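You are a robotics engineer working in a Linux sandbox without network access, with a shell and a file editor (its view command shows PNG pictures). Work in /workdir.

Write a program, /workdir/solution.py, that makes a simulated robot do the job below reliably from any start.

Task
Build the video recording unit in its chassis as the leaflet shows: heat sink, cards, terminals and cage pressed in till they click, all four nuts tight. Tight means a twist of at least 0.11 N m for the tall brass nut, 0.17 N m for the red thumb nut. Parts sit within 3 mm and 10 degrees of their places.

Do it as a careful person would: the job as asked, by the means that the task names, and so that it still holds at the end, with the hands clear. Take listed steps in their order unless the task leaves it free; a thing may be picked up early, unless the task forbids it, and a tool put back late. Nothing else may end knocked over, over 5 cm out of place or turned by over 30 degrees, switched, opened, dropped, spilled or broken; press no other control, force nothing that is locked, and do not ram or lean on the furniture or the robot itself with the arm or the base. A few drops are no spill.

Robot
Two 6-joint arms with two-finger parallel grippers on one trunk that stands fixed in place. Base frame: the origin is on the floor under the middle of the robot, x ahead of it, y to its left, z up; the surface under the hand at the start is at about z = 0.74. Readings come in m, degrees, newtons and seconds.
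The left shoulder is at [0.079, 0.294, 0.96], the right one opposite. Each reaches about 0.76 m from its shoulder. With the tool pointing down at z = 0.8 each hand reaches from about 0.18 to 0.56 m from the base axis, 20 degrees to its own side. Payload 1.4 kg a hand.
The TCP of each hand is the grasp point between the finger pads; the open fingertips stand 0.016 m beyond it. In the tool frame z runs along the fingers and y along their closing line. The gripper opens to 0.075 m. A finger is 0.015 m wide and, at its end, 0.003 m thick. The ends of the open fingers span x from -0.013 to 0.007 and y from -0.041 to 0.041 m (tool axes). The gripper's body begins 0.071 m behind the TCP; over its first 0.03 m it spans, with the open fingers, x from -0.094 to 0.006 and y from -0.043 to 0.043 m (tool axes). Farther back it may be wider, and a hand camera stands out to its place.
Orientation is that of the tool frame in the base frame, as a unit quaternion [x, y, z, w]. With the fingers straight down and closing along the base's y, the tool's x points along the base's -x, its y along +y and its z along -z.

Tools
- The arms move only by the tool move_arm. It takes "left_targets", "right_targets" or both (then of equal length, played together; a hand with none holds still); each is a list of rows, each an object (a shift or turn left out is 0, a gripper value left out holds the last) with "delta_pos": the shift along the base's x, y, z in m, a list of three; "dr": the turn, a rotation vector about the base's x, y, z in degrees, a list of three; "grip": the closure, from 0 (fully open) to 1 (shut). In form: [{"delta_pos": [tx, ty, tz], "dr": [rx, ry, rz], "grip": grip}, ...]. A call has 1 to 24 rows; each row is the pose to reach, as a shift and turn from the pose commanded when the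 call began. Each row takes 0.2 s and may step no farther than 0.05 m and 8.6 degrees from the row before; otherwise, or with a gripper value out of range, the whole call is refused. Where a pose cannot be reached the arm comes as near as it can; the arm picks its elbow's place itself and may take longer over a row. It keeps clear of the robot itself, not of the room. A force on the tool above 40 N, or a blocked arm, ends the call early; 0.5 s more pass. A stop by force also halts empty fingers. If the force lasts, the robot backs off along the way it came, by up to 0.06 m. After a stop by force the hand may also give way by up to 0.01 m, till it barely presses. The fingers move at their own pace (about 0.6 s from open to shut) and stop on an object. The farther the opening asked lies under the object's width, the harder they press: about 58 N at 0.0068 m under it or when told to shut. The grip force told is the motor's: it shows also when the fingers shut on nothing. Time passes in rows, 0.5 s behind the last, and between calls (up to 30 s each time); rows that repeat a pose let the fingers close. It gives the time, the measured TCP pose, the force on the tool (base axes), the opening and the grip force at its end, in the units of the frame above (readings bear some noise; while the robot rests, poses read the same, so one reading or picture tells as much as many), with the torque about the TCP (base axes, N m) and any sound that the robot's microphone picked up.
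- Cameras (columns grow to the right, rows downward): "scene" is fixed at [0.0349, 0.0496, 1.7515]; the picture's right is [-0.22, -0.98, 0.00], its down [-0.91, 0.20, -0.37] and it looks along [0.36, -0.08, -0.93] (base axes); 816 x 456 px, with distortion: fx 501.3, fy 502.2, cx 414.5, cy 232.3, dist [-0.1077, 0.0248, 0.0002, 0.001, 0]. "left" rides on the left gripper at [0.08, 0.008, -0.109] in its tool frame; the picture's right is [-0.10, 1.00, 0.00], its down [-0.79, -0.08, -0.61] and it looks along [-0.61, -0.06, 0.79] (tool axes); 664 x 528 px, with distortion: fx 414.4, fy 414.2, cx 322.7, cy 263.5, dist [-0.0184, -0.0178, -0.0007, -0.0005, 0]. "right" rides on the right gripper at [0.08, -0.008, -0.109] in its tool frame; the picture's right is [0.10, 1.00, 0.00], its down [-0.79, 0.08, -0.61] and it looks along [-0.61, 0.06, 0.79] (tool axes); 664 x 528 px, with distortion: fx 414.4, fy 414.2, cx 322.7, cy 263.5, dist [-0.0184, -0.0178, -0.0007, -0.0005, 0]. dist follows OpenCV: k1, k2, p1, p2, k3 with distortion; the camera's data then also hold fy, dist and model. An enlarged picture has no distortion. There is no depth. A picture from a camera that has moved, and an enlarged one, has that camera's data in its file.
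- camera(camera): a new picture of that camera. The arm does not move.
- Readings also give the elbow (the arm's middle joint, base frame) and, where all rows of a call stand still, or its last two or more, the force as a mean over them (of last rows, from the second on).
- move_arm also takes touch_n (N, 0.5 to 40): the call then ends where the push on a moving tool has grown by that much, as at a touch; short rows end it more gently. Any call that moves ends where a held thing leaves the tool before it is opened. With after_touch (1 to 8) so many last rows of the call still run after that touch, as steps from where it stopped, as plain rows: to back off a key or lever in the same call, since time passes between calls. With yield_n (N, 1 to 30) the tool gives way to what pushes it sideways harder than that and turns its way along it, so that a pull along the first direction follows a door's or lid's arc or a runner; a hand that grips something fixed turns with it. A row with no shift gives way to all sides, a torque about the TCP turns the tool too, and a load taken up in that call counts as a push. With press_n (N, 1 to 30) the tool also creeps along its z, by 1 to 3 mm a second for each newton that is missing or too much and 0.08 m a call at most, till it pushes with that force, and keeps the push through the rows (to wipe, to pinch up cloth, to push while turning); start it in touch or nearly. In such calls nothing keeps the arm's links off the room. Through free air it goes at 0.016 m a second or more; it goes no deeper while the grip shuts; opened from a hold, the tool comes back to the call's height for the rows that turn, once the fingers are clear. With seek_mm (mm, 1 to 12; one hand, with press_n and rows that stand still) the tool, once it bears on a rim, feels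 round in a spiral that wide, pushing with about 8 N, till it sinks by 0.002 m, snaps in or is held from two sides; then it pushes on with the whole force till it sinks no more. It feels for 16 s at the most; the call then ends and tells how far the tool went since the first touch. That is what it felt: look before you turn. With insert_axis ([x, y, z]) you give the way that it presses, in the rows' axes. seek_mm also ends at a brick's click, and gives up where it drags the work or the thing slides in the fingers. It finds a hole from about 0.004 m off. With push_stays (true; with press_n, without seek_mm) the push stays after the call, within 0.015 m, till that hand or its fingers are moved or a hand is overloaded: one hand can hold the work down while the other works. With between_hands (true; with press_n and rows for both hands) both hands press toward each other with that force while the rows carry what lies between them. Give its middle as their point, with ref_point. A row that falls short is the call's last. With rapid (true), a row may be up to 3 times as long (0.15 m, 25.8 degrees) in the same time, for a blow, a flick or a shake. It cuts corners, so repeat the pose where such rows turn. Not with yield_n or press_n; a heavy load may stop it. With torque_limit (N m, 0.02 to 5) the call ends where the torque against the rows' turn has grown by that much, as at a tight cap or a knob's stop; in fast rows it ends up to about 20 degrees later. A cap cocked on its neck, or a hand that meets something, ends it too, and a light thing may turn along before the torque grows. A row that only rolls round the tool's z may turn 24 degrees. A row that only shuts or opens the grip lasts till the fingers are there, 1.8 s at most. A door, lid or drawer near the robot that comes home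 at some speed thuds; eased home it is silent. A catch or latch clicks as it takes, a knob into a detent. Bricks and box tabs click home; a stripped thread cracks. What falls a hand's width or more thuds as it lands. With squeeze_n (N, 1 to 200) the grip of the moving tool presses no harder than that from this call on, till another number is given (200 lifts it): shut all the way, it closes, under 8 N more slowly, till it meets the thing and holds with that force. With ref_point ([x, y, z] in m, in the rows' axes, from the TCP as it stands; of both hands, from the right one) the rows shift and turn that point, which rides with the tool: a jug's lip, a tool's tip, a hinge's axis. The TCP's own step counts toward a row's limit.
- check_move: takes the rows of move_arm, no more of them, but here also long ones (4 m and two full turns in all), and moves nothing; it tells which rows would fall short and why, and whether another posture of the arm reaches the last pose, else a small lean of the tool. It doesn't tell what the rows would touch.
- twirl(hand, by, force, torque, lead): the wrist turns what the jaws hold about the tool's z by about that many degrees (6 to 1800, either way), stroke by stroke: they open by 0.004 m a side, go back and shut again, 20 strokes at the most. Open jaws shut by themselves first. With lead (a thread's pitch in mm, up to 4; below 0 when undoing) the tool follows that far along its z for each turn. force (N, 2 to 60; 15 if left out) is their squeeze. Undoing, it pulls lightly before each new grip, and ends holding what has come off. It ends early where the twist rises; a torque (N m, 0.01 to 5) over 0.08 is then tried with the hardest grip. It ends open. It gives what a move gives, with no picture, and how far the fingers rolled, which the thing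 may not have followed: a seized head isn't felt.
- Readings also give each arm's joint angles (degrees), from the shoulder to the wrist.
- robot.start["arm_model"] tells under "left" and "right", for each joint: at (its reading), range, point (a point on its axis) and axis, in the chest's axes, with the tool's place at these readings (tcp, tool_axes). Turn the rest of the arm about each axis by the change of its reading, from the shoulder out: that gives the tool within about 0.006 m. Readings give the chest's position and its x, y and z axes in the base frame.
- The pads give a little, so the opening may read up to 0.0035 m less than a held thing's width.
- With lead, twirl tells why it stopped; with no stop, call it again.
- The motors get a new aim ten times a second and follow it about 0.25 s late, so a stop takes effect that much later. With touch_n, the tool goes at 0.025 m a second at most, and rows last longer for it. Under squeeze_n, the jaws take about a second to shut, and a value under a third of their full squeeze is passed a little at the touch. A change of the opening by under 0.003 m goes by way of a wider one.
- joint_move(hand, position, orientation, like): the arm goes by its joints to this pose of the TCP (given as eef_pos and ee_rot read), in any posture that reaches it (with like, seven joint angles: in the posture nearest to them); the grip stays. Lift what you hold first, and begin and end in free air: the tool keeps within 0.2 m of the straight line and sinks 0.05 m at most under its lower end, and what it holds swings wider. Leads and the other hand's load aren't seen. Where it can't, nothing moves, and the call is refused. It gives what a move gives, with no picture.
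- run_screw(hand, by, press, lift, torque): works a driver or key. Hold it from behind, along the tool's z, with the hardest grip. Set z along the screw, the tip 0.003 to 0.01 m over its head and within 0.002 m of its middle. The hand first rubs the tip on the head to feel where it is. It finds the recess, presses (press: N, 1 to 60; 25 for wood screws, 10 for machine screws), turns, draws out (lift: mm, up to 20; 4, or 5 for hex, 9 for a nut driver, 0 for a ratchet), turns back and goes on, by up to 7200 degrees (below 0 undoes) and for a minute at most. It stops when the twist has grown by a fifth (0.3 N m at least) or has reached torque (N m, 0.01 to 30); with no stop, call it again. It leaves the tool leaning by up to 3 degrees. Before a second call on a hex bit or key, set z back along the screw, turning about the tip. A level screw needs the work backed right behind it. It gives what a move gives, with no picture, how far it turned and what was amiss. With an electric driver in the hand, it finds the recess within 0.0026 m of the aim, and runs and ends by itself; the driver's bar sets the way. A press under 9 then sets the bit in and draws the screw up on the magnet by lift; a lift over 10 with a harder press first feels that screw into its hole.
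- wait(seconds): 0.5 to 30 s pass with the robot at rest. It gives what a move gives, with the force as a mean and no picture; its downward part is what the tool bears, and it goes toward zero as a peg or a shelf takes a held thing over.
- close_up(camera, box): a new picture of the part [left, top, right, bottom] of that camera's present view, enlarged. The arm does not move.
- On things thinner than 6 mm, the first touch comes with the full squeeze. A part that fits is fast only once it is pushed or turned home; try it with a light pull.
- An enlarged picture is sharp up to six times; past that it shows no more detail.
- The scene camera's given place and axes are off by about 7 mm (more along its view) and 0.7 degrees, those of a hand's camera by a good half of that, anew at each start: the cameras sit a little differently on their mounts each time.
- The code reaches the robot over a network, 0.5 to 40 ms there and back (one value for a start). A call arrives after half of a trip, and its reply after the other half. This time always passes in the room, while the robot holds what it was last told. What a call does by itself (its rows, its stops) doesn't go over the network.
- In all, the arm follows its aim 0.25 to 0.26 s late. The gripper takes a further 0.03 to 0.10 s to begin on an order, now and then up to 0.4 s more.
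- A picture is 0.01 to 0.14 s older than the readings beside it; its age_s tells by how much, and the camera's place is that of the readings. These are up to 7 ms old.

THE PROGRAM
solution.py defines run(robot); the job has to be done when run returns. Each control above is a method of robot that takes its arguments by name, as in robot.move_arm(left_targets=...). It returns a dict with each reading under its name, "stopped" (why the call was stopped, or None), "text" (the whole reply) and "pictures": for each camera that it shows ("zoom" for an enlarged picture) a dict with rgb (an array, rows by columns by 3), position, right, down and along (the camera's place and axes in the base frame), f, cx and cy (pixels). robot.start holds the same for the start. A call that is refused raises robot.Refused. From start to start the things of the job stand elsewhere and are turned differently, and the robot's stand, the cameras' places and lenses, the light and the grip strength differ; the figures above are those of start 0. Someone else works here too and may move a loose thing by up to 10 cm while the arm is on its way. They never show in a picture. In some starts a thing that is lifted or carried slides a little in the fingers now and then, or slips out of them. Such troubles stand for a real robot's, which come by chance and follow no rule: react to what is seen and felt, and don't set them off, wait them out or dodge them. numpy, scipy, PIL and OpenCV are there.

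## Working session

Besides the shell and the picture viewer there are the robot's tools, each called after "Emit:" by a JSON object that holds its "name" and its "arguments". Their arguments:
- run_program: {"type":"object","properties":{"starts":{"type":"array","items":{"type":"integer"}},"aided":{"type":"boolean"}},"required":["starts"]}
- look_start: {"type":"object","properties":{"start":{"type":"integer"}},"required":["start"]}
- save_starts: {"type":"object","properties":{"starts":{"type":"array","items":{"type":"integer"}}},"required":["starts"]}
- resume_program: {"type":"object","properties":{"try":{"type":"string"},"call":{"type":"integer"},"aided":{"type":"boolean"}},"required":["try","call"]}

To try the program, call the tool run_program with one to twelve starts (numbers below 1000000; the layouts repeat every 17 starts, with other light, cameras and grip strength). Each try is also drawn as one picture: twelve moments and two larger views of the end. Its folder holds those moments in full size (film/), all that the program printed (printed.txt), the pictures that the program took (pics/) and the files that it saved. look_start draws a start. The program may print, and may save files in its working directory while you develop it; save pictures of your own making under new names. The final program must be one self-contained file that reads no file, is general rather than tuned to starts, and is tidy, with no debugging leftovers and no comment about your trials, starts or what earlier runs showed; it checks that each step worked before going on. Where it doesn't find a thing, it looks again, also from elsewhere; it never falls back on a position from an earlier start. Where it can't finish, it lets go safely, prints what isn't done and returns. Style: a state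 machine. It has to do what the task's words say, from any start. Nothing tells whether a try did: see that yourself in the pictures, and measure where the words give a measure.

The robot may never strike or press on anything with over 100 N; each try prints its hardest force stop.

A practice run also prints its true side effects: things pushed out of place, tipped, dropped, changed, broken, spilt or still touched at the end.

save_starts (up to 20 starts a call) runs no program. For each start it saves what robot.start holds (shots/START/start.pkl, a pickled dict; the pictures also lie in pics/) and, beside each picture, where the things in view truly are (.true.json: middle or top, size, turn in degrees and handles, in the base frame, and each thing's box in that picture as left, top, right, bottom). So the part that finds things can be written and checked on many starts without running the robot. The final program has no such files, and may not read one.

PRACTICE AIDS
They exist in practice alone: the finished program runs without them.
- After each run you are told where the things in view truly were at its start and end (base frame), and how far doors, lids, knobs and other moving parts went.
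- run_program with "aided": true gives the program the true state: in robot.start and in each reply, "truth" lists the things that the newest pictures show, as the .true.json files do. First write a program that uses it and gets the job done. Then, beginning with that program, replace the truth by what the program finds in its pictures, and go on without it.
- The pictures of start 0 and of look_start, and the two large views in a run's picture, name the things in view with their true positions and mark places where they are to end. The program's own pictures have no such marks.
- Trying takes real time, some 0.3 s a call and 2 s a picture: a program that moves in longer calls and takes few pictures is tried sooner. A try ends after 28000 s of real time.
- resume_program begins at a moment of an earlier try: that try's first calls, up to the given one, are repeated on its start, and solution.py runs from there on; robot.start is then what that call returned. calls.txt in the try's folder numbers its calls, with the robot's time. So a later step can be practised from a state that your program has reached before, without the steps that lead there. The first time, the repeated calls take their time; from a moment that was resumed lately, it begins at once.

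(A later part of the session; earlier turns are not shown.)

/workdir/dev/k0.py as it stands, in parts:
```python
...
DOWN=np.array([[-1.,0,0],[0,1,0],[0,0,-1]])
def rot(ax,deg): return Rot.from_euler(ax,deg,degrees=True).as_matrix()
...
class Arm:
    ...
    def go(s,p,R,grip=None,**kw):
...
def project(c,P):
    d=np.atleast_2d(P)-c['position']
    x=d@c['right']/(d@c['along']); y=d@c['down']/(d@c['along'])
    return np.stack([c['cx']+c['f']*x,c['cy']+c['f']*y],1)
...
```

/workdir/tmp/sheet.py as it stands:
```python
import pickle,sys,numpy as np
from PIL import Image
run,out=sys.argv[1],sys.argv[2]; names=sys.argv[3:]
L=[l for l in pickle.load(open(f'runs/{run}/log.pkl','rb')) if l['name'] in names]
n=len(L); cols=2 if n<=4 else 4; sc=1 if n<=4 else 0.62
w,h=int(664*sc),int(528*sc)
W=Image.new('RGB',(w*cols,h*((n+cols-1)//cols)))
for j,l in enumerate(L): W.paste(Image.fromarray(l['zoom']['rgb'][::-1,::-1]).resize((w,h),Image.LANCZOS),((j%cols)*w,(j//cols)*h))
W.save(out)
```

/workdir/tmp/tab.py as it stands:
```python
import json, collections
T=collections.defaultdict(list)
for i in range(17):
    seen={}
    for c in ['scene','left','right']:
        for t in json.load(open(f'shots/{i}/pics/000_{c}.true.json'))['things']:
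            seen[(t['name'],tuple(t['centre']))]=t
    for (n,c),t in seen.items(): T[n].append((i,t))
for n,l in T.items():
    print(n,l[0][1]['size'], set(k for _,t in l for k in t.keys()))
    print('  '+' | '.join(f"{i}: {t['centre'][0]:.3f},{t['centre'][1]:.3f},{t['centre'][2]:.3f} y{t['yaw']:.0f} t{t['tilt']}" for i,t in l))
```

View /workdir/tmp/a.png

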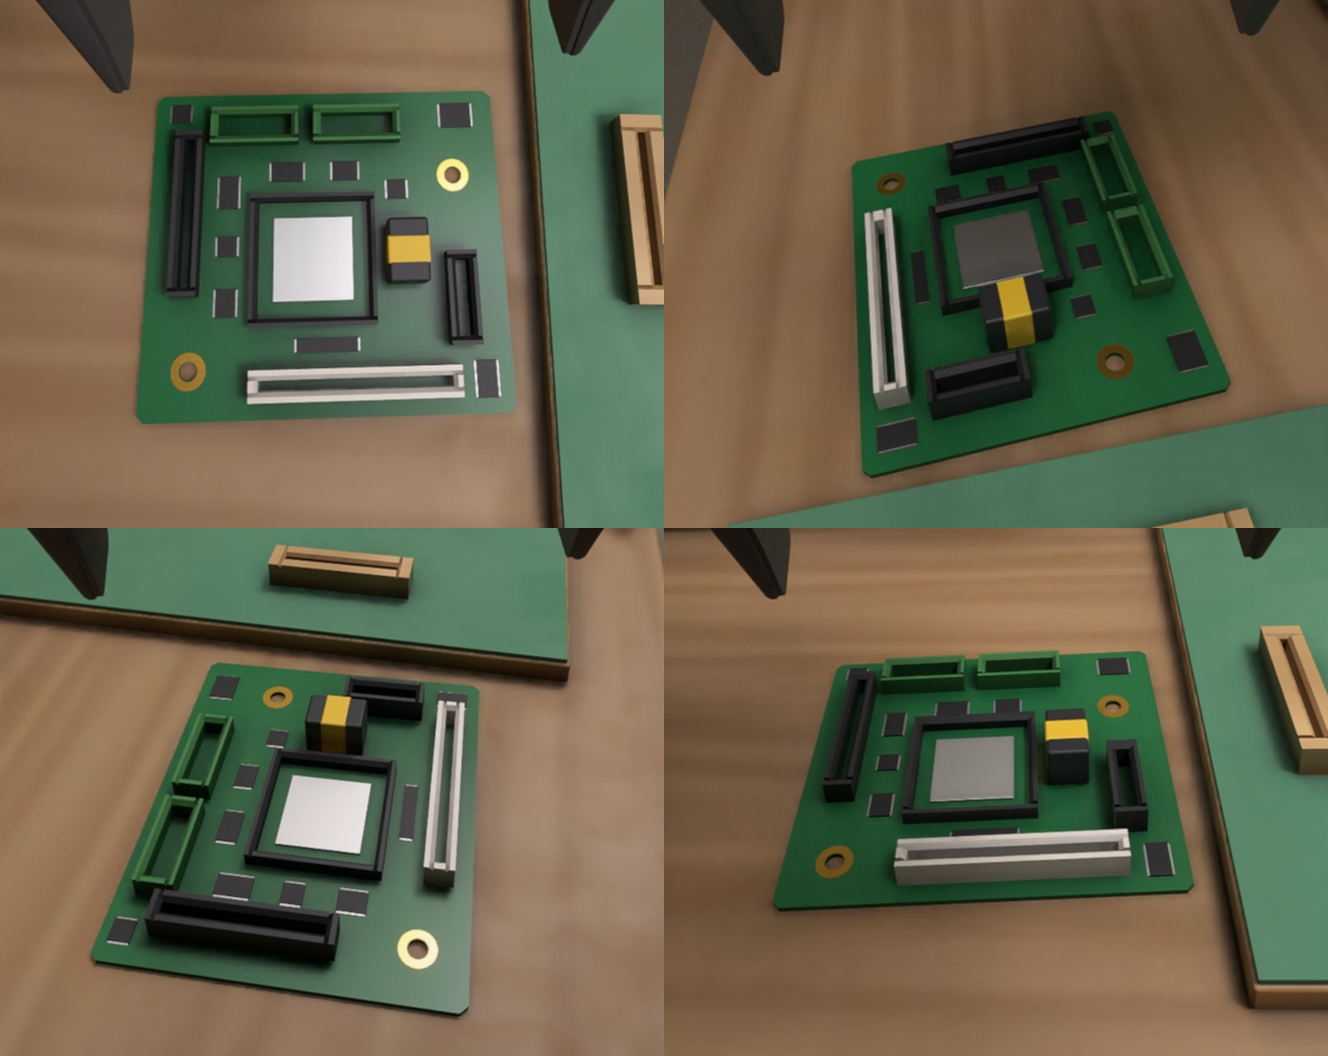

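View /workdir/tmp/b.png

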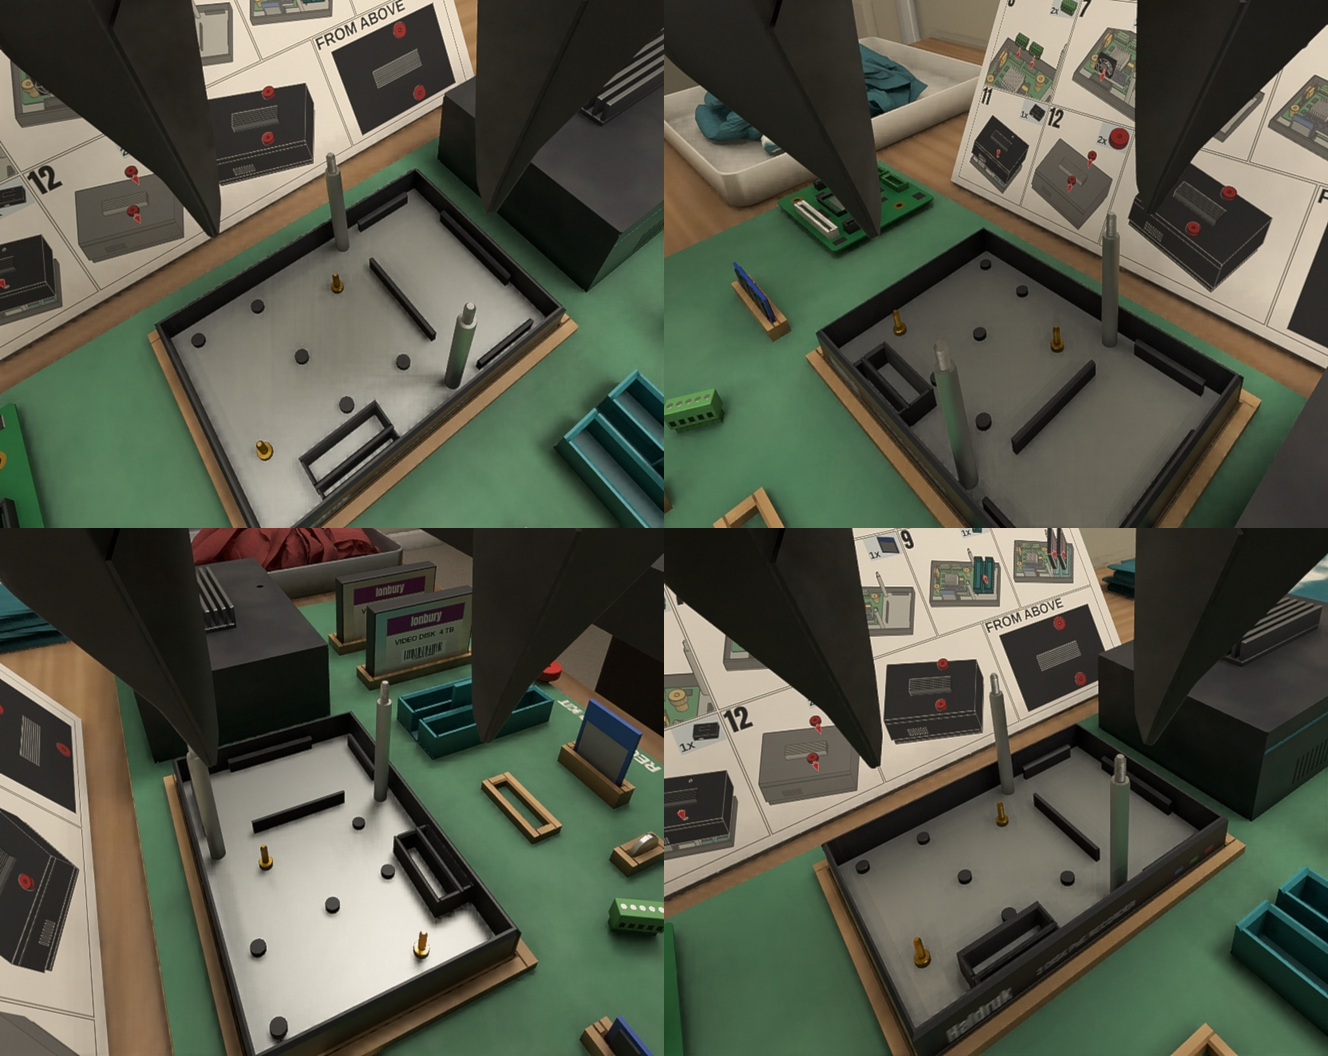

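View /workdir/tmp/c.png

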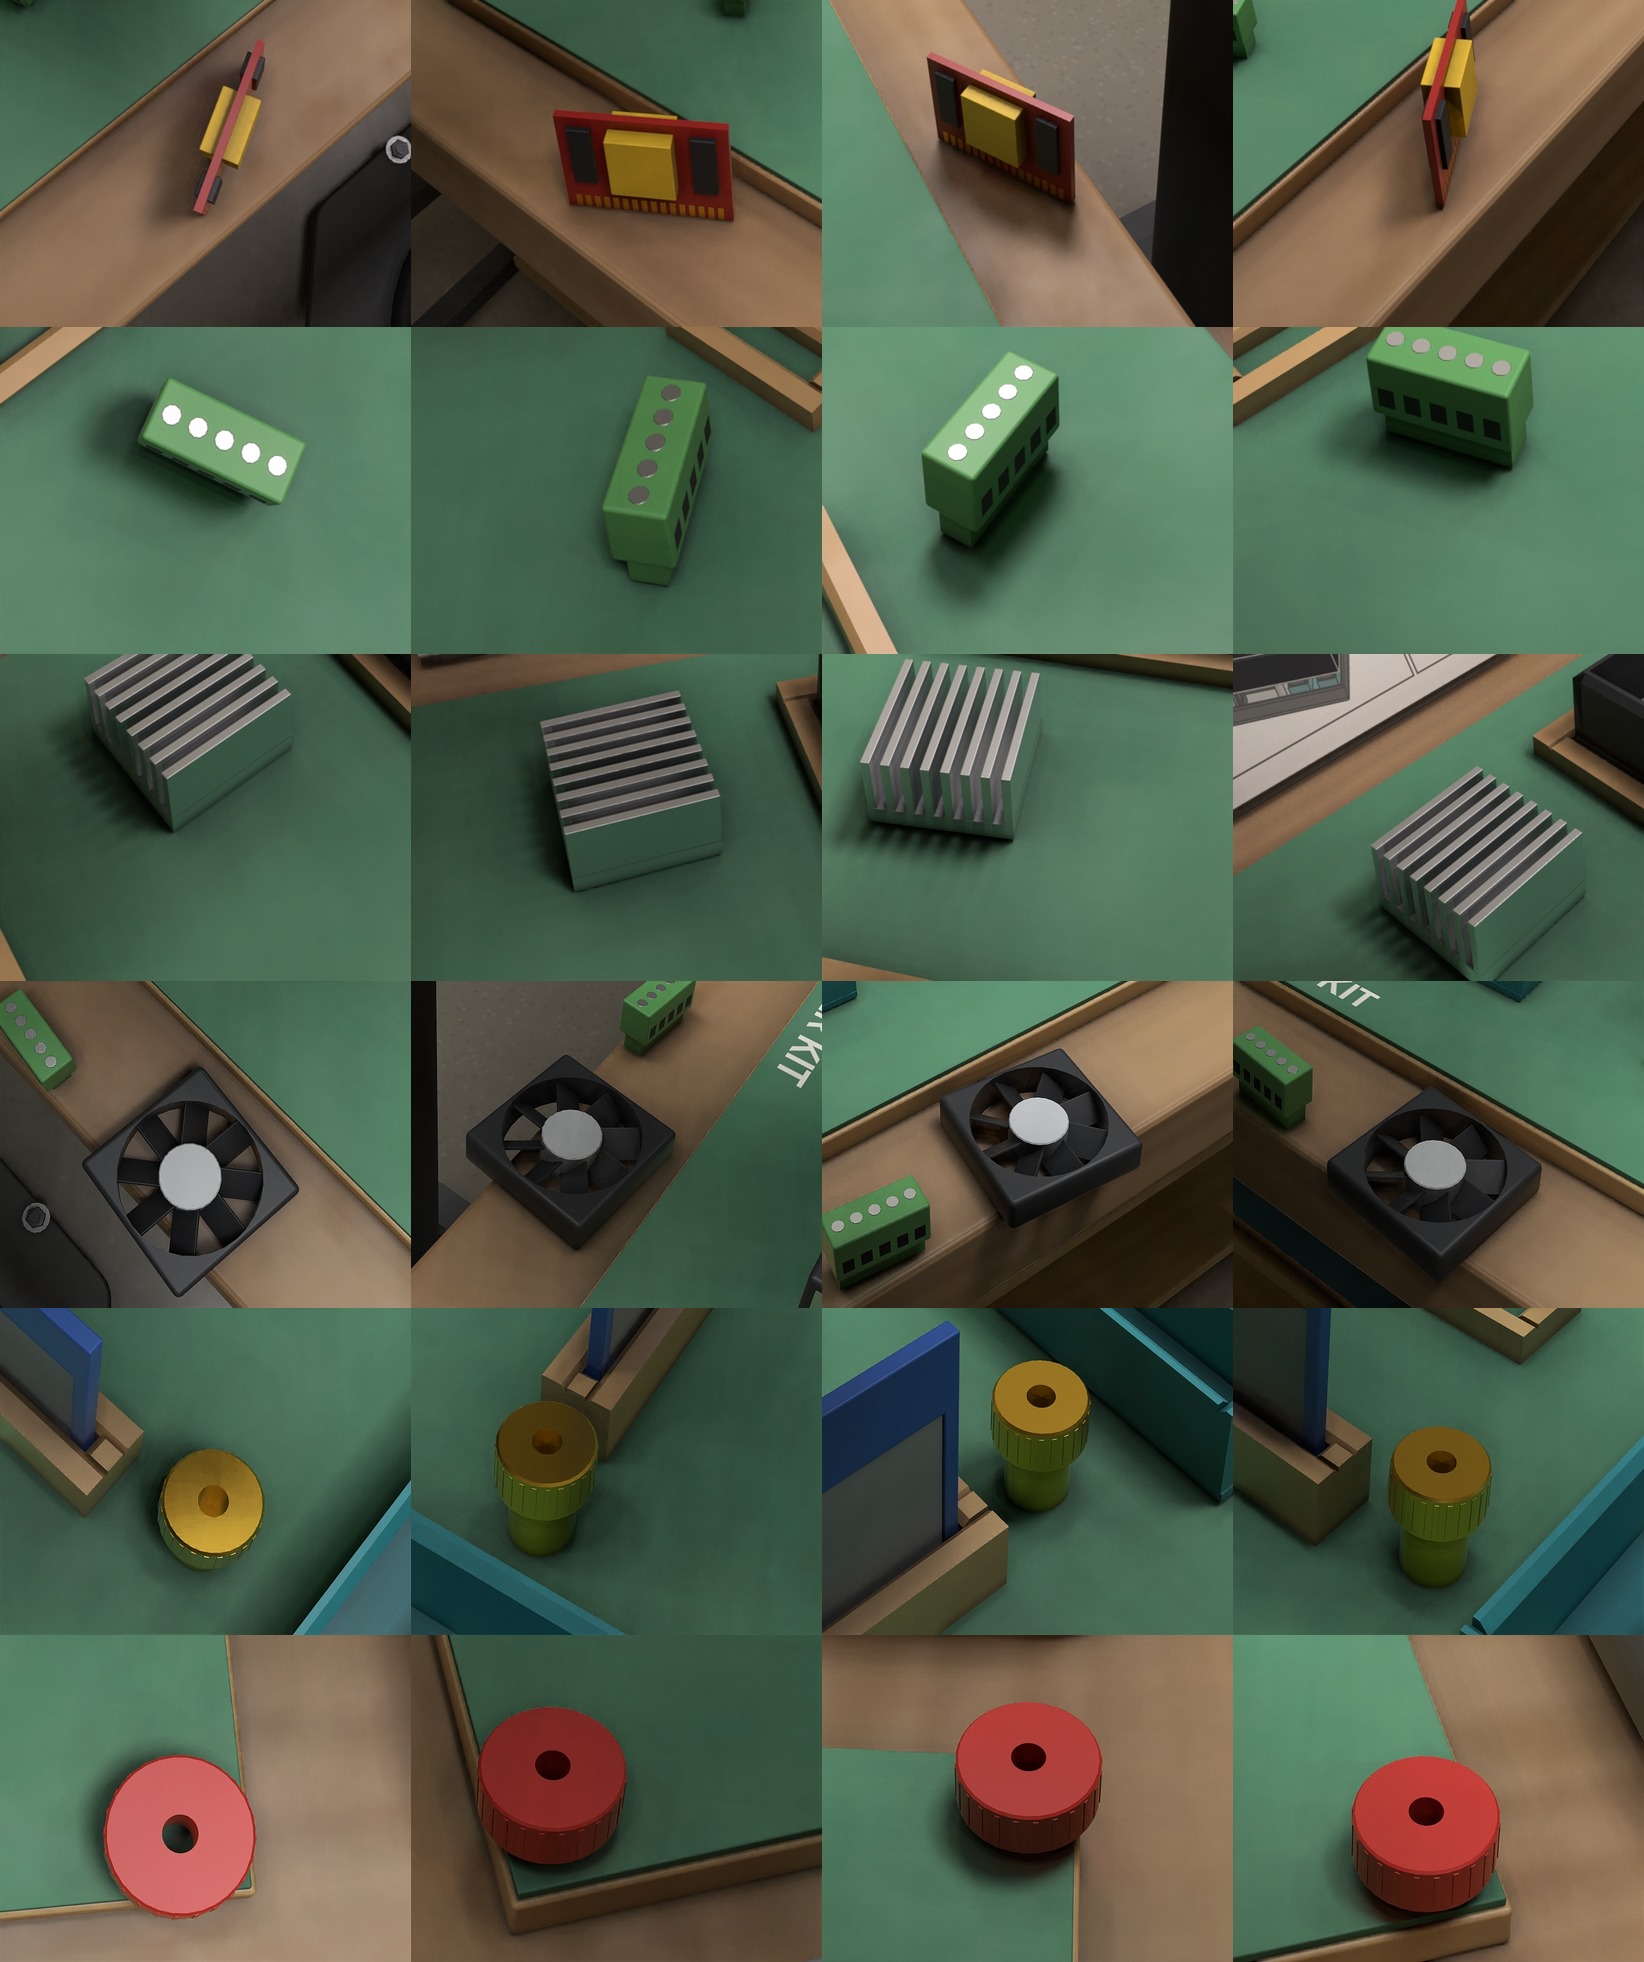

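```bash
cd /workdir; python3 tmp/sheet.py 004_start3 tmp/c.png cage mem coin filter lid disk
```

```text
(no output)
```

View /workdir/tmp/c.png

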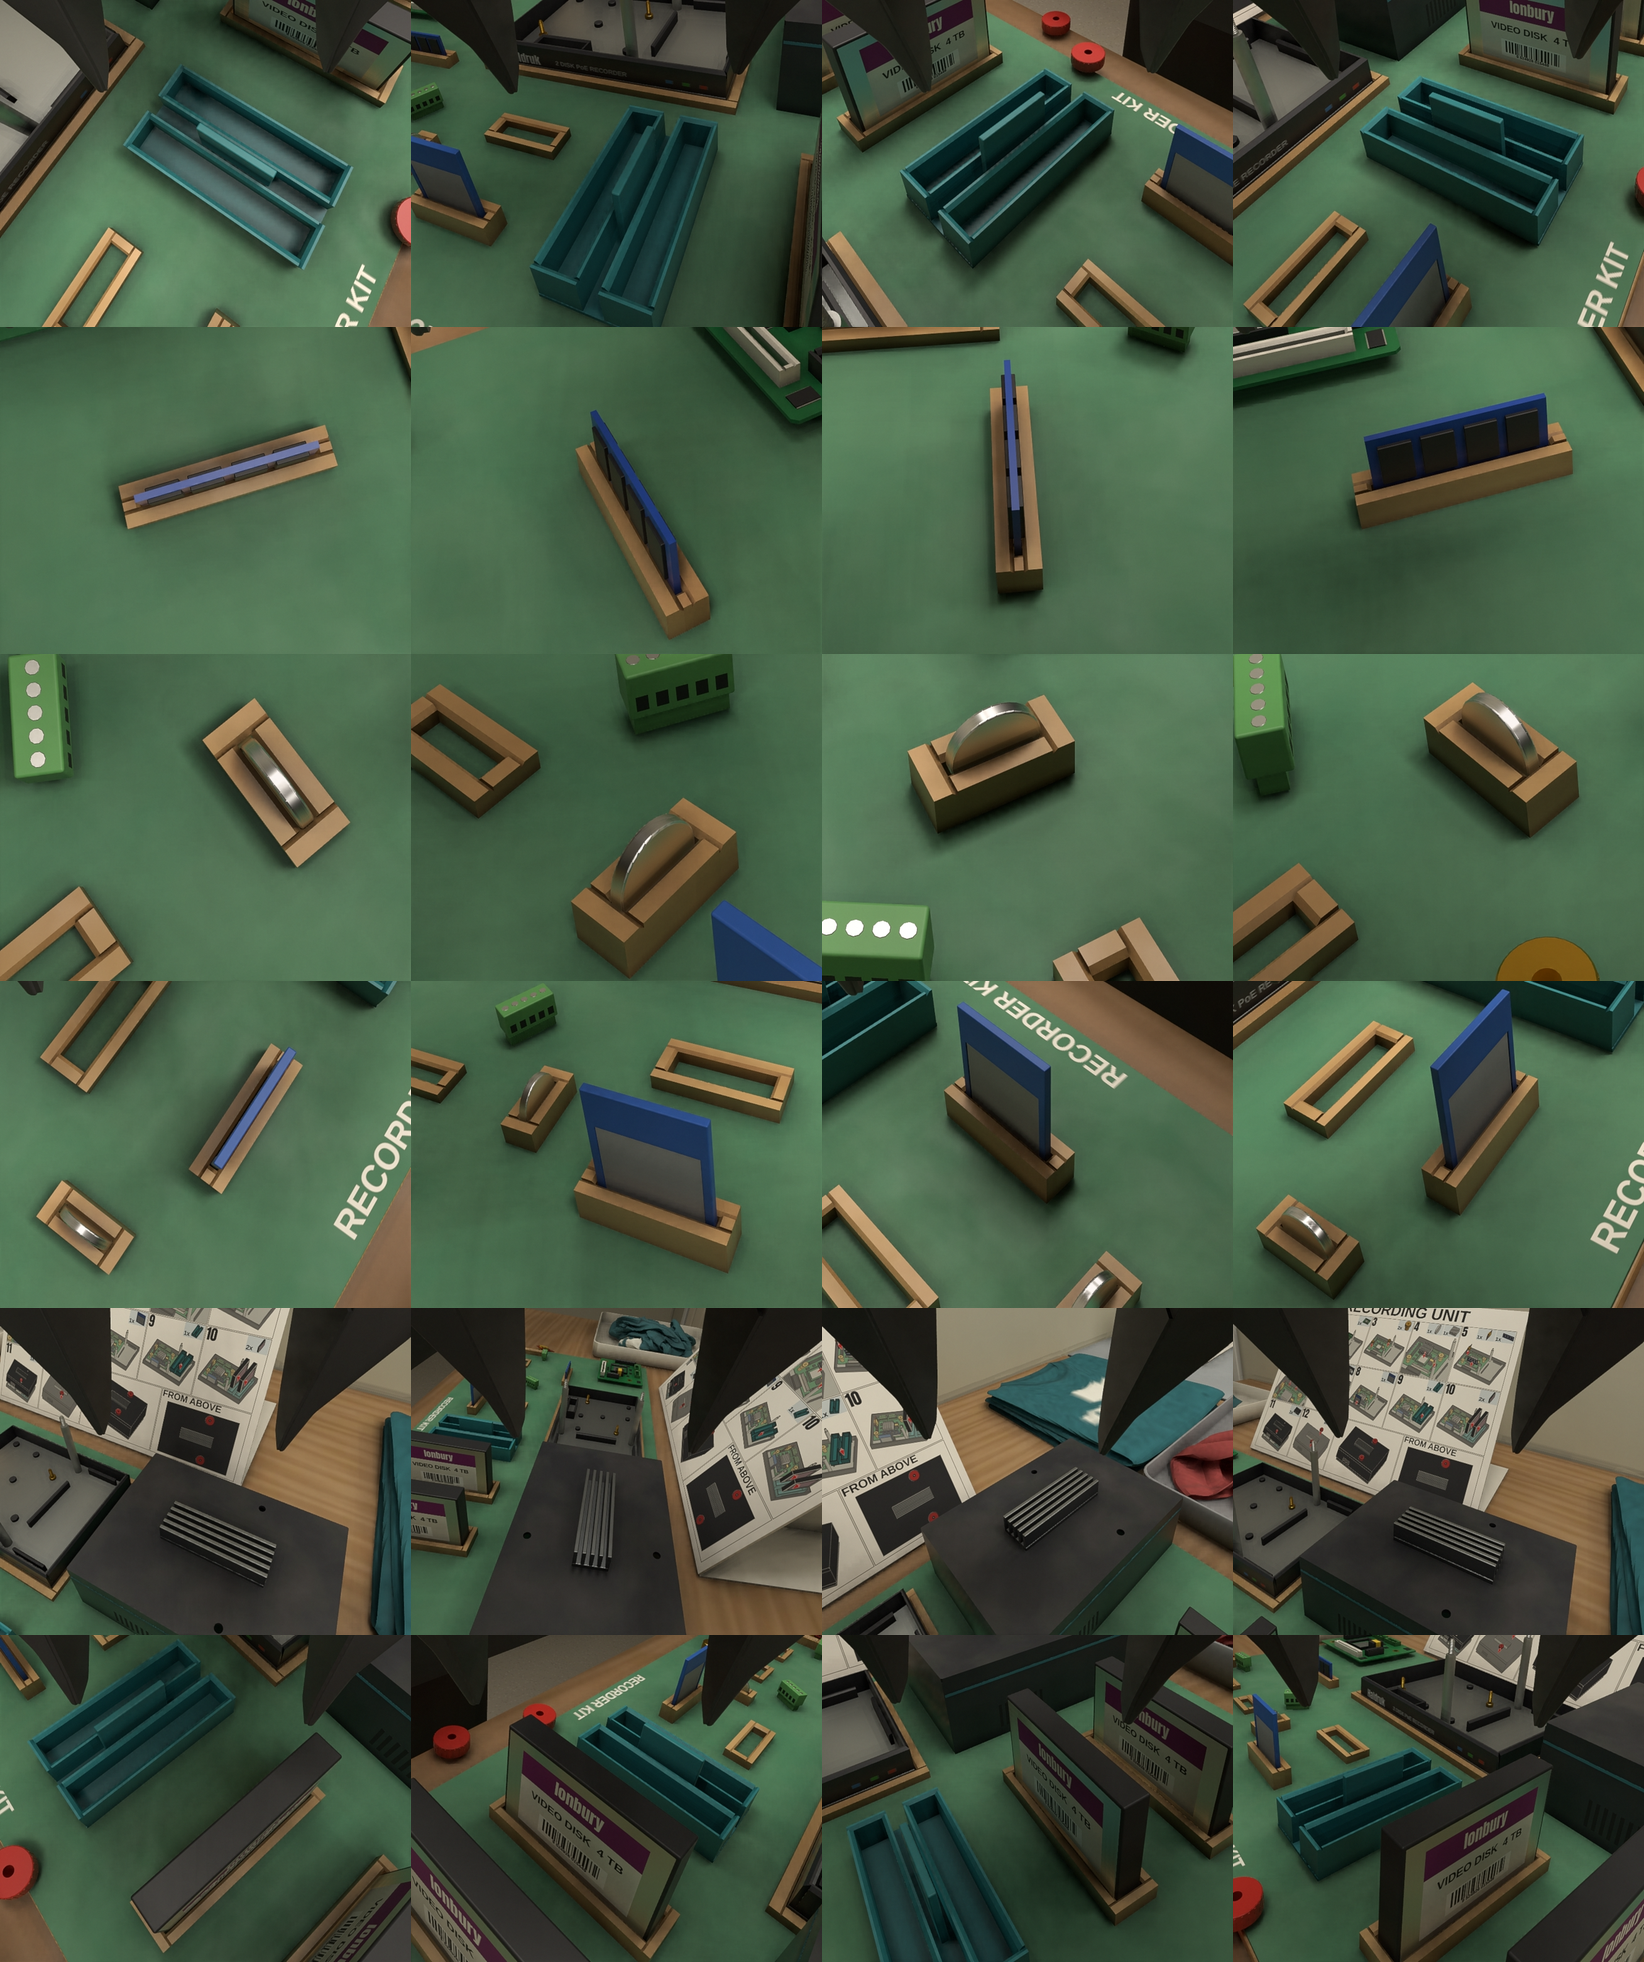

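```bash
cd /workdir
cat > tmp/rect.py <<'EOF'
import pickle,sys,numpy as np,cv2
from scipy.spatial.transform import Rotation as Rot
def K(c): return np.array([[c['f'],0,c['cx']],[0,c.get('fy',c['f']),c['cy']],[0,0,1]])
def pnp(c,P,uv,guess=None):
    ok,r,t=cv2.solvePnP(np.array(P,float),np.array(uv,float),K(c),None,flags=cv2.SOLVEPNP_SQPNP)
    r,t=cv2.solvePnPRefineLM(np.array(P,float),np.array(uv,float),K(c),None,r,t)
    e=cv2.projectPoints(np.array(P,float),r,t,K(c),None)[0][:,0]-uv
    T=np.eye(4);T[:3,:3]=cv2.Rodrigues(r)[0];T[:3,3]=t[:,0]
    return T,np.abs(e).max()
def flip(c,uv,off=(0,0),sc=1):
    h,w=c['rgb'].shape[:2]; uv=(np.array(uv,float)-off)/sc
    return np.array([w-1,h-1])-uv
def back(c,T,uv,z,ax=2):
    Ti=np.linalg.inv(T); uv=np.atleast_2d(uv)
    d=np.c_[uv,np.ones(len(uv))]@np.linalg.inv(K(c)).T@Ti[:3,:3].T
    return Ti[:3,3]+d*((z-Ti[ax,3])/d[:,ax])[:,None]
def tri(cs,Ts,uvs):
    A=0;b=0
    for c,T,uv in zip(cs,Ts,uvs):
        Ti=np.linalg.inv(T); d=Ti[:3,:3]@np.linalg.inv(K(c))@[uv[0],uv[1],1]; d/=np.linalg.norm(d)
        M=np.eye(3)-np.outer(d,d);A=A+M;b=b+M@Ti[:3,3]
    return np.linalg.solve(A,b)
if __name__=='__main__':
    np.set_printoptions(precision=1,suppress=True,linewidth=160)
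    L=[l['zoom'] for l in pickle.load(open('runs/004_start0/log.pkl','rb')) if l['name']=='board']
    P=[[47,54,1.6],[47,-54,1.6],[-47,-54,1.6],[-47,54,1.6]]
    off=[(0,0),(664,0),(0,528),(664,528)]
    uv=[[(158,95),(490,91),(516,412),(136,422)],[(1114,111),(1231,384),(864,475),(852,162)],[(91,958),(213,662),(479,686),(467,1013)],[(836,663),(1144,651),(1194,888),(773,908)]]
    Ts=[]
    for c,u,o in zip(L,uv,off):
        T,e=pnp(c,P,flip(c,u,o));Ts.append(T);print(e)
    pickle.dump(Ts,open('tmp/boardT.pkl','wb'))
    def t(n,pts):
        ks=list(pts); print(n,tri([L[k] for k in ks],[Ts[k] for k in ks],[flip(L[k],pts[k],off[k]) for k in ks]))
    t('holeBR',{0:(452,175),1:(1115,361),2:(277,697),3:(1113,706)})
    t('holeFL',{0:(188,371),1:(891,183),2:(417,948),3:(834,861)})
    t('mem FL',{0:(247,404),1:(865,211),2:(454,868),3:(895,857)})
    t('mem BR',{0:(463,365),1:(909,386),2:(439,697),3:(1130,830)})
    t('pow BL',{0:(175,131),1:(1083,117),2:(146,911),3:(852,670)})
    t('pow FR',{0:(196,291),1:(948,158),2:(339,910),3:(853,785)})
    t('coin BL',{0:(446,250),2:(345,693),3:(1109,742)})
    t('coin FR',{0:(483,341),2:(424,683),3:(1147,810)})
    t('t1 BL',{0:(210,106),2:(134,883),3:(885,659)})
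    t('t1 FR',{0:(298,139),2:(203,798),3:(964,678)})
    t('t2 BL',{0:(313,105),2:(172,783),3:(978,655)})
    t('t2 FR',{0:(400,137),2:(234,715),3:(1060,672)})
    t('hs BL',{0:(250,195),2:(245,858),3:(918,717)})
    t('hs FR',{0:(377,321),2:(396,761),3:(1038,808)})
    t('tr BL',{0:(388,217),2:(306,724),3:(1047,710)})
    t('tr FR',{0:(431,279),2:(366,698),3:(1088,756)})
    t('cpu BL',{0:(274,218),2:(277,845),3:(937,740)})
    t('cpu FR',{0:(353,300),2:(371,781),3:(1013,797)})
    for ch in [((171,105),(192,123)),((438,102),(472,127)),((270,163),(305,181)),((331,161),(359,180)),((385,180),(408,198)),((218,177),(240,208)),((216,237),(239,256)),((213,289),(237,318)),((295,338),(360,351)),((474,360),(500,397))]:
        print(back(L[0],Ts[0],flip(L[0],ch),2.4)[:,:2].T.ravel())
    L=[l['zoom'] for l in pickle.load(open('runs/004_start3/log.pkl','rb')) if l['name']=='chassis']
    print([c['rgb'].shape for c in L])
    C=dict(BL=[65,95,20],BR=[65,-95,20],FR=[-65,-95,20],FL=[-65,95,20])
    pts=dict(BL={0:(155,324),1:(984,228),3:(821,845)},BR={0:(415,170),1:(1243,378),2:(173,758),3:(1077,724)},FR={0:(565,315),2:(353,712),3:(1227,819)},FL={1:(817,333),2:(521,934),3:(916,1040)},
      s1top={0:(336,274),1:(1058,326),2:(264,846),3:(1001,802)},s2top={0:(260,443),1:(895,311),2:(423,933),3:(919,939)},s1={0:(337,287),1:(1057,344),2:(266,862),3:(1002,818)},s2={0:(264,450),1:(899,328),2:(421,950),3:(922,958)},
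      p1top={0:(331,155),1:(1111,214),3:(994,676)},p2top={0:(470,307),1:(940,345),2:(385,683),3:(1120,758)},p1sh={0:(332,168),1:(1110,232),3:(996,692)},p2sh={0:(466,317),1:(945,366),2:(384,702),3:(1119,780)},
      a={0:(198,339),1:(985,263),2:(278,1026),3:(862,865)},b={0:(257,305),1:(1022,290),2:(257,946),3:(923,837)},c={0:(301,355),1:(980,331),2:(332,903),3:(964,875)},d={0:(403,361),1:(983,419),2:(358,821),3:(1067,876)},e={0:(346,404),2:(388,869)},
      r1b={0:(372,259),1:(1094,362),2:(252,822),3:(1035,794)},r1f={0:(433,335),1:(1013,442),2:(344,792),3:(1098,850)},r2l={0:(357,223),1:(1135,343),2:(229,758),3:(1022,765)},r2r={0:(406,195),1:(1205,381),2:(311,738),3:(1066,744)},
      r3b={0:(442,212),3:(1107,755)},r3f={0:(509,277),3:(1170,802)},r4l={0:(478,362),1:(985,498),2:(373,775)},r4r={0:(531,320),2:(351,735)},
      fanBL={0:(298,459),1:(885,343),2:(432,897),3:(957,955)},fanBR={0:(376,401),1:(936,391),2:(393,836),3:(1039,902)},fanFL={0:(322,493),1:(854,364),2:(474,889)},
      nFL={1:(806,355),2:(537,962)},nBL={0:(149,335),3:(813,864)},nFR={0:(577,325),3:(1245,841)},nBR={1:(1261,400),2:(164,775)})
    from scipy.optimize import least_squares
    F=[l for l in pickle.load(open('runs/004_start3/log.pkl','rb')) if l['name']=='chassis']
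    Ts=[]
    for l in F:
        c=l['zoom'];R=np.array([c['right'],c['down'],c['along']]);T=np.eye(4);T[:3,:3]=R;T[:3,3]=-R@(c['position']-[.46,.09,.75])*1000;Ts.append(T)
    names=list(pts)
    X0=np.array([tri([L[k] for k in pts[n]],[Ts[k] for k in pts[n]],[flip(L[k],pts[n][k],off[k]) for k in pts[n]]) for n in names])
    def unp(x):
        out=[]
        for k in range(4):
            T=np.eye(4);T[:3,:3]=Rot.from_rotvec(x[6*k:6*k+3]).as_matrix();T[:3,3]=x[6*k+3:6*k+6];out.append(Ts[k]@T)
        return out,x[24:].reshape(-1,3)
    def res(x):
        T,X=unp(x);r=[]
        for n,p in zip(names,X):
            for k,u in pts[n].items():
                q=K(L[k])@(T[k][:3,:3]@p+T[k][:3,3]);r+=list(q[:2]/q[2]-flip(L[k],u,off[k]))
            if n in C:r+=list((p-C[n])*[1,1,3])
        return np.array(r)
    s=least_squares(res,np.r_[np.zeros(24),X0.ravel()],loss='soft_l1')
    T,X=unp(s.x);print(np.abs(s.fun).max(),np.degrees(s.x[:24].reshape(4,6)[:,:3]),s.x[:24].reshape(4,6)[:,3:])
    for n,p in zip(names,X):print(n,p,end='; ')
    pickle.dump(T,open('tmp/chassisT.pkl','wb'))
EOF
python3 tmp/rect.py
```

```text
0.7014844817014421
1.0546416663760283
0.10292807947212168
1.0369767330261084
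holeBR [ 20.3 -40.2   1.4]
holeFL [-34.2  40.2   2. ]
mem FL [-41.9  22.1  11. ]
mem BR [-33.9 -38.8   9.3]
pow BL [34.  45.4  9.9]
pow FR [-13.8  37.7   9.4]
coin BL [ -3.4 -36.1  10.1]
coin FR [-28.3 -44.4   9.8]
t1 BL [41.9 35.9  7. ]
t1 FR [31.   8.1  7.3]
t2 BL [41.9  3.7  7.3]
t2 FR [ 30.7 -23.7   8.2]
hs BL [14.9 22.8  4.9]
hs FR [-22.4 -14.8   5.4]
tr BL [  6.1 -18.5  14.1]
tr FR [-11.5 -30.1  14.2]
cpu BL [ 7.9 15.9  2. ]
cpu FR [-16.1  -7.9   3.3]
[43.7 37.7 49.4 42.4]
[ 43.5  35.2 -36.4 -46.9]
[24.7 19.  17.5  6.5]
[ 25.   19.   -1.6 -10.3]
[ 18.9  13.3 -18.4 -25.4]
[20.6 11.1 33.5 26.4]
[ 2.7 -3.  33.4 26.3]
[-12.2 -20.3  33.7  26.3]
[-26.1 -30.    9.3  -9.6]
[-33.2 -43.1 -42.7 -49.5]
[(524, 664, 3), (524, 664, 3), (524, 664, 3), (524, 664, 3)]
113.15926299270524 [[-3.5 -0.7  1.4]
 [-4.  -0.6  1.1]
 [-3.6 -1.3  1.3]
 [-3.9 -0.9  0.8]] [[  2.4 -19.2   4. ]
 [ -3.1 -16.8   1.7]
 [  3.1 -16.1  10.3]
 [  3.9 -20.5  10.4]]
BL [65.1 95.3 20. ]; BR [ 64.9 -95.1  20. ]; FR [-65. -95.  20.]; FL [-64.9  94.8  20. ]; s1top [30.9 -5.7 18.5]; s2top [-24.   75.1  18.6]; s1 [30.5 -4.9  4.5]; s2 [-23.9  75.8   4.4]; p1top [ 53.9 -24.9  91.4]; p2top [-52.  -25.5  90.8]; p1sh [ 53.7 -24.6  80.4]; p2sh [-51.6 -25.3  78.6]; a [50.4 79.9  5.1]; b [48.8 41.4  4.6]; c [ 6.6 35.4  5.5]; d [-29.7  -9.2   5.5]; e [-30.2  29.2   6. ]; r1b [ 30.7 -31.5  10.4]; r1f [-29.6 -31.2  10.2]; r2l [ 48.5 -43.   19.1]; r2r [ 52.7 -79.8  16.2]; r3b [ 28.8 -90.   14.3]; r3f [-29.4 -90.2  12. ]; r4l [-54.7 -39.9   8.9]; r4r [-56.1 -80.5  11.6]; fanBL [-39.8  63.1  14.6]; fanBR [-39.5  16.2  14. ]; fanFL [-59.7  62.4  15.3]; nFL [-72.9 102.8   2.4]; nBL [ 70.6 102.8   4.8]; nFR [ -72.3 -103.     5.1]; nBR [  73.4 -102.6    1.7]; 
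```

```bash
cd /workdir; cat > solution.py <<'EOF'
import sys; sys.path.insert(0,'/workdir/dev')
from k0 import *
import os
np.set_printoptions(precision=1,suppress=True,linewidth=160)
def run(robot):
    L=Arm(robot,'left');R=Arm(robot,'right')
    sc=robot.start['pictures']['scene']
    log=[]
    def err(tag,r):
        print(tag,'err',(np.array(r['left_eef_pos'])-L.p)*1000,Rot.from_matrix(Rot.from_quat(r['left_ee_rot']).as_matrix()@L.R.T).as_rotvec(degrees=True),'F',r['left_force'],'M',r['left_moment'],'w',r['left_width'],r['stopped'],r['t'])
    if sc['position'][2]<1.3:
        R.go([0.25,-0.3,1.05],DOWN); R.go([0.1,-0.6,1.05],rot('z',-80)@DOWN)
        for yaw,g in ((0,0),(-90,0),(-90,1),(60,1)):
            r=L.go([0.33,0.05,0.93],rot('z',yaw)@DOWN,grip=g); r=L.go(L.p,L.R,grip=g)
            for c,h in (([0.33,0.05,1.05],0.19),([0.33,0.05,0.97],0.08)):
                uv=project(sc,np.array(c))[0]; h=h*sc['f']/np.linalg.norm(c-sc['position'])
                z=robot.close_up(camera='scene',box=[int(max(0,uv[0]-h*1.3)),int(max(0,uv[1]-h)),int(uv[0]+h*1.3),int(uv[1]+h)])
                log.append(dict(zoom=z['pictures']['zoom'],read={k:v for k,v in r.items() if k!='pictures'}))
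        print(os.popen('ps aux --sort=-%cpu | head -5').read())
        pickle.dump(log,open('log.pkl','wb'))
        return
    R.go([0.28,-0.42,1.0],DOWN)
    err('a',L.go([0.45,0.38,0.85],DOWN,grip=1))
    for i in range(3): err('still',L.go(L.p,L.R))
    for d in ([1,0,0],[0,1,0],[0,0,1]):
        for s in (1,1,1,-1,-1,-1):
            err('step%s %d'%(d,s),L.go(L.p+np.array(d)*0.0007*s,L.R))
    err('low',L.go([0.36,0.40,0.79],DOWN))
    for i in range(14):
        err('down %.3f'%(L.p[2]-(0.004 if i>4 else 0.006)),L.go(L.p-[0,0,0.004 if i>4 else 0.006],L.R))
    for i in range(4): err('side',L.go(L.p+[0,0.003,0],L.R))
    err('up',L.go(L.p+[0,0,0.06],L.R))
    r=L.go(L.p-[0,0,0.06],L.R,touch_n=3); err('touch',r); print(r['text'])
    err('after',L.go(L.p,L.R))
    r=robot.move_arm(left_targets=[{}]*10,press_n=10); err('press',r); print(r['text'])
    err('after',L.go(L.p,L.R))
    err('up',L.go(L.p+[0,0,0.06],L.R))
    print(robot.check_move(left_targets=[{'delta_pos':[0.01*i,0,0]} for i in range(10,25)])['text'])
    print(robot.check_move(left_targets=[{'dr':[0,0,10*i]} for i in range(8,16)])['text'])
EOF
```

```text
(no output)
```

Emit:
{"name": "run_program", "arguments": {"starts": [8,9]}}

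```text
start 8: the program ran to its end; ended at 17 s after 18 calls; force stops 0; side effects: none; picture: runs/005_start8/film.png
truly, at the start (base frame, m): main board middle [0.592, 0.167, 0.765], turned -90.0 degrees; coin cell middle [0.389, 0.015, 0.76], turned -90.0 degrees; cooling fan middle [0.397, 0.274, 0.76], turned 54.0 degrees; dust filter middle [0.365, -0.045, 0.778], turned -90.0 degrees; video disk middle [0.4, -0.22, 0.785], turned -90.0 degrees; video disk middle [0.4, -0.285, 0.785], turned -90.0 degrees; recorder lid middle [0.568, -0.288, 0.791], turned -90.0 degrees; tall brass nut middle [0.374, 0.092, 0.761], turned -154.0 degrees; tall brass nut middle [0.447, 0.132, 0.761], turned -70.0 degrees; heat sink middle [0.465, 0.275, 0.749], turned 62.0 degrees; memory card middle [0.485, 0.105, 0.764], turned -90.0 degrees; power card middle [0.312, 0.134, 0.755], turned -59.0 degrees; alarm terminal middle [0.52, 0.083, 0.759], turned 162.0 degrees; alarm terminal middle [0.369, 0.132, 0.759], turned 168.0 degrees; disk cage middle [0.312, -0.075, 0.77], turned 5.0 degrees; red thumb nut middle [0.391, -0.339, 0.757], turned 19.0 degrees
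truly, at the end (base frame, m): main board middle [0.592, 0.167, 0.765], turned -90.0 degrees; coin cell middle [0.389, 0.015, 0.76], turned -90.0 degrees; cooling fan middle [0.397, 0.274, 0.76], turned 54.0 degrees; dust filter middle [0.365, -0.045, 0.778], turned -90.0 degrees; video disk middle [0.4, -0.22, 0.785], turned -90.0 degrees; video disk middle [0.4, -0.285, 0.785], turned -90.0 degrees; recorder lid middle [0.568, -0.288, 0.791], turned -90.0 degrees; tall brass nut middle [0.374, 0.092, 0.761], turned -154.0 degrees; tall brass nut middle [0.447, 0.132, 0.761], turned -70.0 degrees; heat sink middle [0.465, 0.275, 0.749], turned 62.0 degrees; memory card middle [0.485, 0.105, 0.764], turned -90.0 degrees; power card middle [0.312, 0.134, 0.755], turned -59.0 degrees; alarm terminal middle [0.52, 0.083, 0.759], turned 162.0 degrees; alarm terminal middle [0.369, 0.132, 0.759], turned 168.0 degrees; disk cage middle [0.312, -0.075, 0.77], turned 5.0 degrees; red thumb nut middle [0.391, -0.339, 0.757], turned 19.0 degrees
          got = f.read(200000)             break         if os.path.exists(".link/end"):             got = b""             break         nap(0.005)     now = used()     got = b"%.2f %.2f %.2f " % (*(max(0, a - b) for a, b in zip(now, was)), max(0, beside)) + got     give.write(b"%d\n" % len(got) + got)     give.flush() 

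start 9: the program ran to its end; ended at 42 s after 50 calls; force stops 0; side effects: none; picture: runs/005_start9/film.png
truly, at the start (base frame, m): main board middle [0.577, 0.227, 0.765], turned -70.0 degrees; coin cell middle [0.389, 0.065, 0.76], turned -90.0 degrees; cooling fan middle [0.291, 0.235, 0.766], turned 1.0 degrees; dust filter middle [0.365, 0.005, 0.778], turned -90.0 degrees; video disk middle [0.4, -0.17, 0.785], turned -90.0 degrees; video disk middle [0.4, -0.235, 0.785], turned -90.0 degrees; recorder lid middle [0.568, -0.238, 0.791], turned -90.0 degrees; tall brass nut middle [0.369, 0.182, 0.761], turned -24.0 degrees; tall brass nut middle [0.344, 0.239, 0.761], turned 151.0 degrees; heat sink middle [0.313, 0.135, 0.759], turned 147.0 degrees; memory card middle [0.485, 0.155, 0.764], turned -90.0 degrees; power card middle [0.426, 0.346, 0.756], turned 119.0 degrees; alarm terminal middle [0.27, 0.083, 0.749], turned -90.0 degrees; alarm terminal middle [0.313, 0.039, 0.759], turned -17.0 degrees; disk cage middle [0.351, -0.088, 0.77], turned 16.0 degrees; red thumb nut middle [0.424, -0.272, 0.757], turned 83.0 degrees
truly, at the end (base frame, m): main board middle [0.577, 0.227, 0.765], turned -70.0 degrees; coin cell middle [0.389, 0.065, 0.76], turned -90.0 degrees; cooling fan middle [0.291, 0.235, 0.766], turned 1.0 degrees; dust filter middle [0.365, 0.005, 0.778], turned -90.0 degrees; video disk middle [0.4, -0.17, 0.785], turned -90.0 degrees; video disk middle [0.4, -0.235, 0.785], turned -90.0 degrees; recorder lid middle [0.568, -0.238, 0.791], turned -90.0 degrees; tall brass nut middle [0.369, 0.182, 0.761], turned -24.0 degrees; tall brass nut middle [0.344, 0.239, 0.761], turned 151.0 degrees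; heat sink middle [0.313, 0.135, 0.759], turned 147.0 degrees; memory card middle [0.485, 0.155, 0.764], turned -90.0 degrees; power card middle [0.426, 0.346, 0.756], turned 119.0 degrees; alarm terminal middle [0.27, 0.083, 0.749], turned -90.0 degrees; alarm terminal middle [0.313, 0.039, 0.759], turned -17.0 degrees; disk cage middle [0.351, -0.088, 0.77], turned 16.0 degrees; red thumb nut middle [0.424, -0.272, 0.757], turned 83.0 degrees
es: [-17.9, 37.1, 0.0, 110.1, 32.5, 89.0, -17.8]
left_elbow: [0.2305, 0.3558, 1.1689]
right_eef_pos: [0.2792, -0.4212, 0.9993]
right_ee_rot: [0.002, 1.0, -0.006, 0.0]
right_force: [0.7, 0.1, -0.1]
right_moment: [0.04, 0.0, 0.01]
right_width: 0.075
right_gripper_force: 0.1
right_joint angles: [-24.4, 3.7, 0.0, 96.4, 79.7, 90.6, -24.2]
right_elbow: [0.0962, -0.3178, 1.2218]
left joints allow a turn about the tool's z of: [100.0, -140.0]
chest position: [0.0001, -0.0, 0.9601]
chest axes: [[1.0, 0.0, 0.0], [0.0, 1.0, 0.0], [0.0, 0.0, 1.0]]
stopped in row 2 (left hand): the force on the tool changed by as much as was asked; the commanded pose now lies on the row's line, as far along as the tool got
after err [ 2.6 -3.7 32.3] [-0.8 -0.5  0.1] F [-0.4, -0.7, -0.7] M [-0.02, 0.04, 0.02] w 0.0001 None 37.9
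press err [ 3.  -3.5 31.2] [-0.8 -0.5  0.1] F [-1.8, -1.1, 11.1] M [-0.02, 0.03, -0.04] w 0.0001 None 40.5
t: 40.5
left_eef_pos: [0.363, 0.4085, 0.7552]
left_ee_rot: [-0.001, 1.0, -0.007, 0.004]
left_force: [-1.8, -1.1, 11.1]
left_mean force: [-2.35, -0.75, 9.23]
left_moment: [-0.02, 0.03, -0.04]
left_width: 0.0001
left_gripper_force: 41.3
left_joint angles: [-17.8, 37.4, 0.0, 110.0, 32.4, 89.1, -17.8]
left_elbow: [0.2328, 0.3561, 1.1711]
right_eef_pos: [0.2793, -0.4211, 0.9993]
right_ee_rot: [0.002, 1.0, -0.006, 0.0]
right_force: [0.0, -1.1, 0.5]
right_mean force: [-0.18, 0.01, -0.04]
right_moment: [-0.01, -0.01, -0.05]
right_width: 0.075
right_gripper_force: 0.0
right_joint angles: [-24.4, 3.7, 0.0, 96.4, 79.7, 90.6, -24.2]
right_elbow: [0.0962, -0.3178, 1.2218]
left joints allow a turn about the tool's z of: [100.0, -140.0]
chest position: [-0.0, -0.0001, 0.9601]
chest axes: [[1.0, 0.0, 0.0001], [0.0, 1.0, 0.0002], [-0.0001, -0.0002, 1.0]]
after err [ 3.  -3.5 31.2] [-0.8 -0.5  0.1] F [-1.6, -0.4, 11.3] M [-0.03, 0.0, -0.03] w 0.0001 None 41.2
up err [ 1.9 -4.  13.4] [-0.9 -0.5  0.1] F [0.2, 0.8, -1.5] M [0.01, -0.06, 0.02] w 0.0001 None 42.1
left hand would fall short: row 9, 10, 11, 12, 13, 14, 15 (row 9: the arm can't take that pose from this posture; short by 0.007 m and 0.0 degrees; no clear posture reaches the last pose from here; it does with the tool turned by [21.0, -21.0, 0.0] degrees about the base axes)
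left hand would fall short: row 8 (row 8: joint 6 at its end (1 is at the shoulder); short by 0.003 m and 5.0 degrees; no clear posture reaches the last pose from here; it does with the tool turned by [-7.0, -13.0, 0.0] degrees about the base axes)
```

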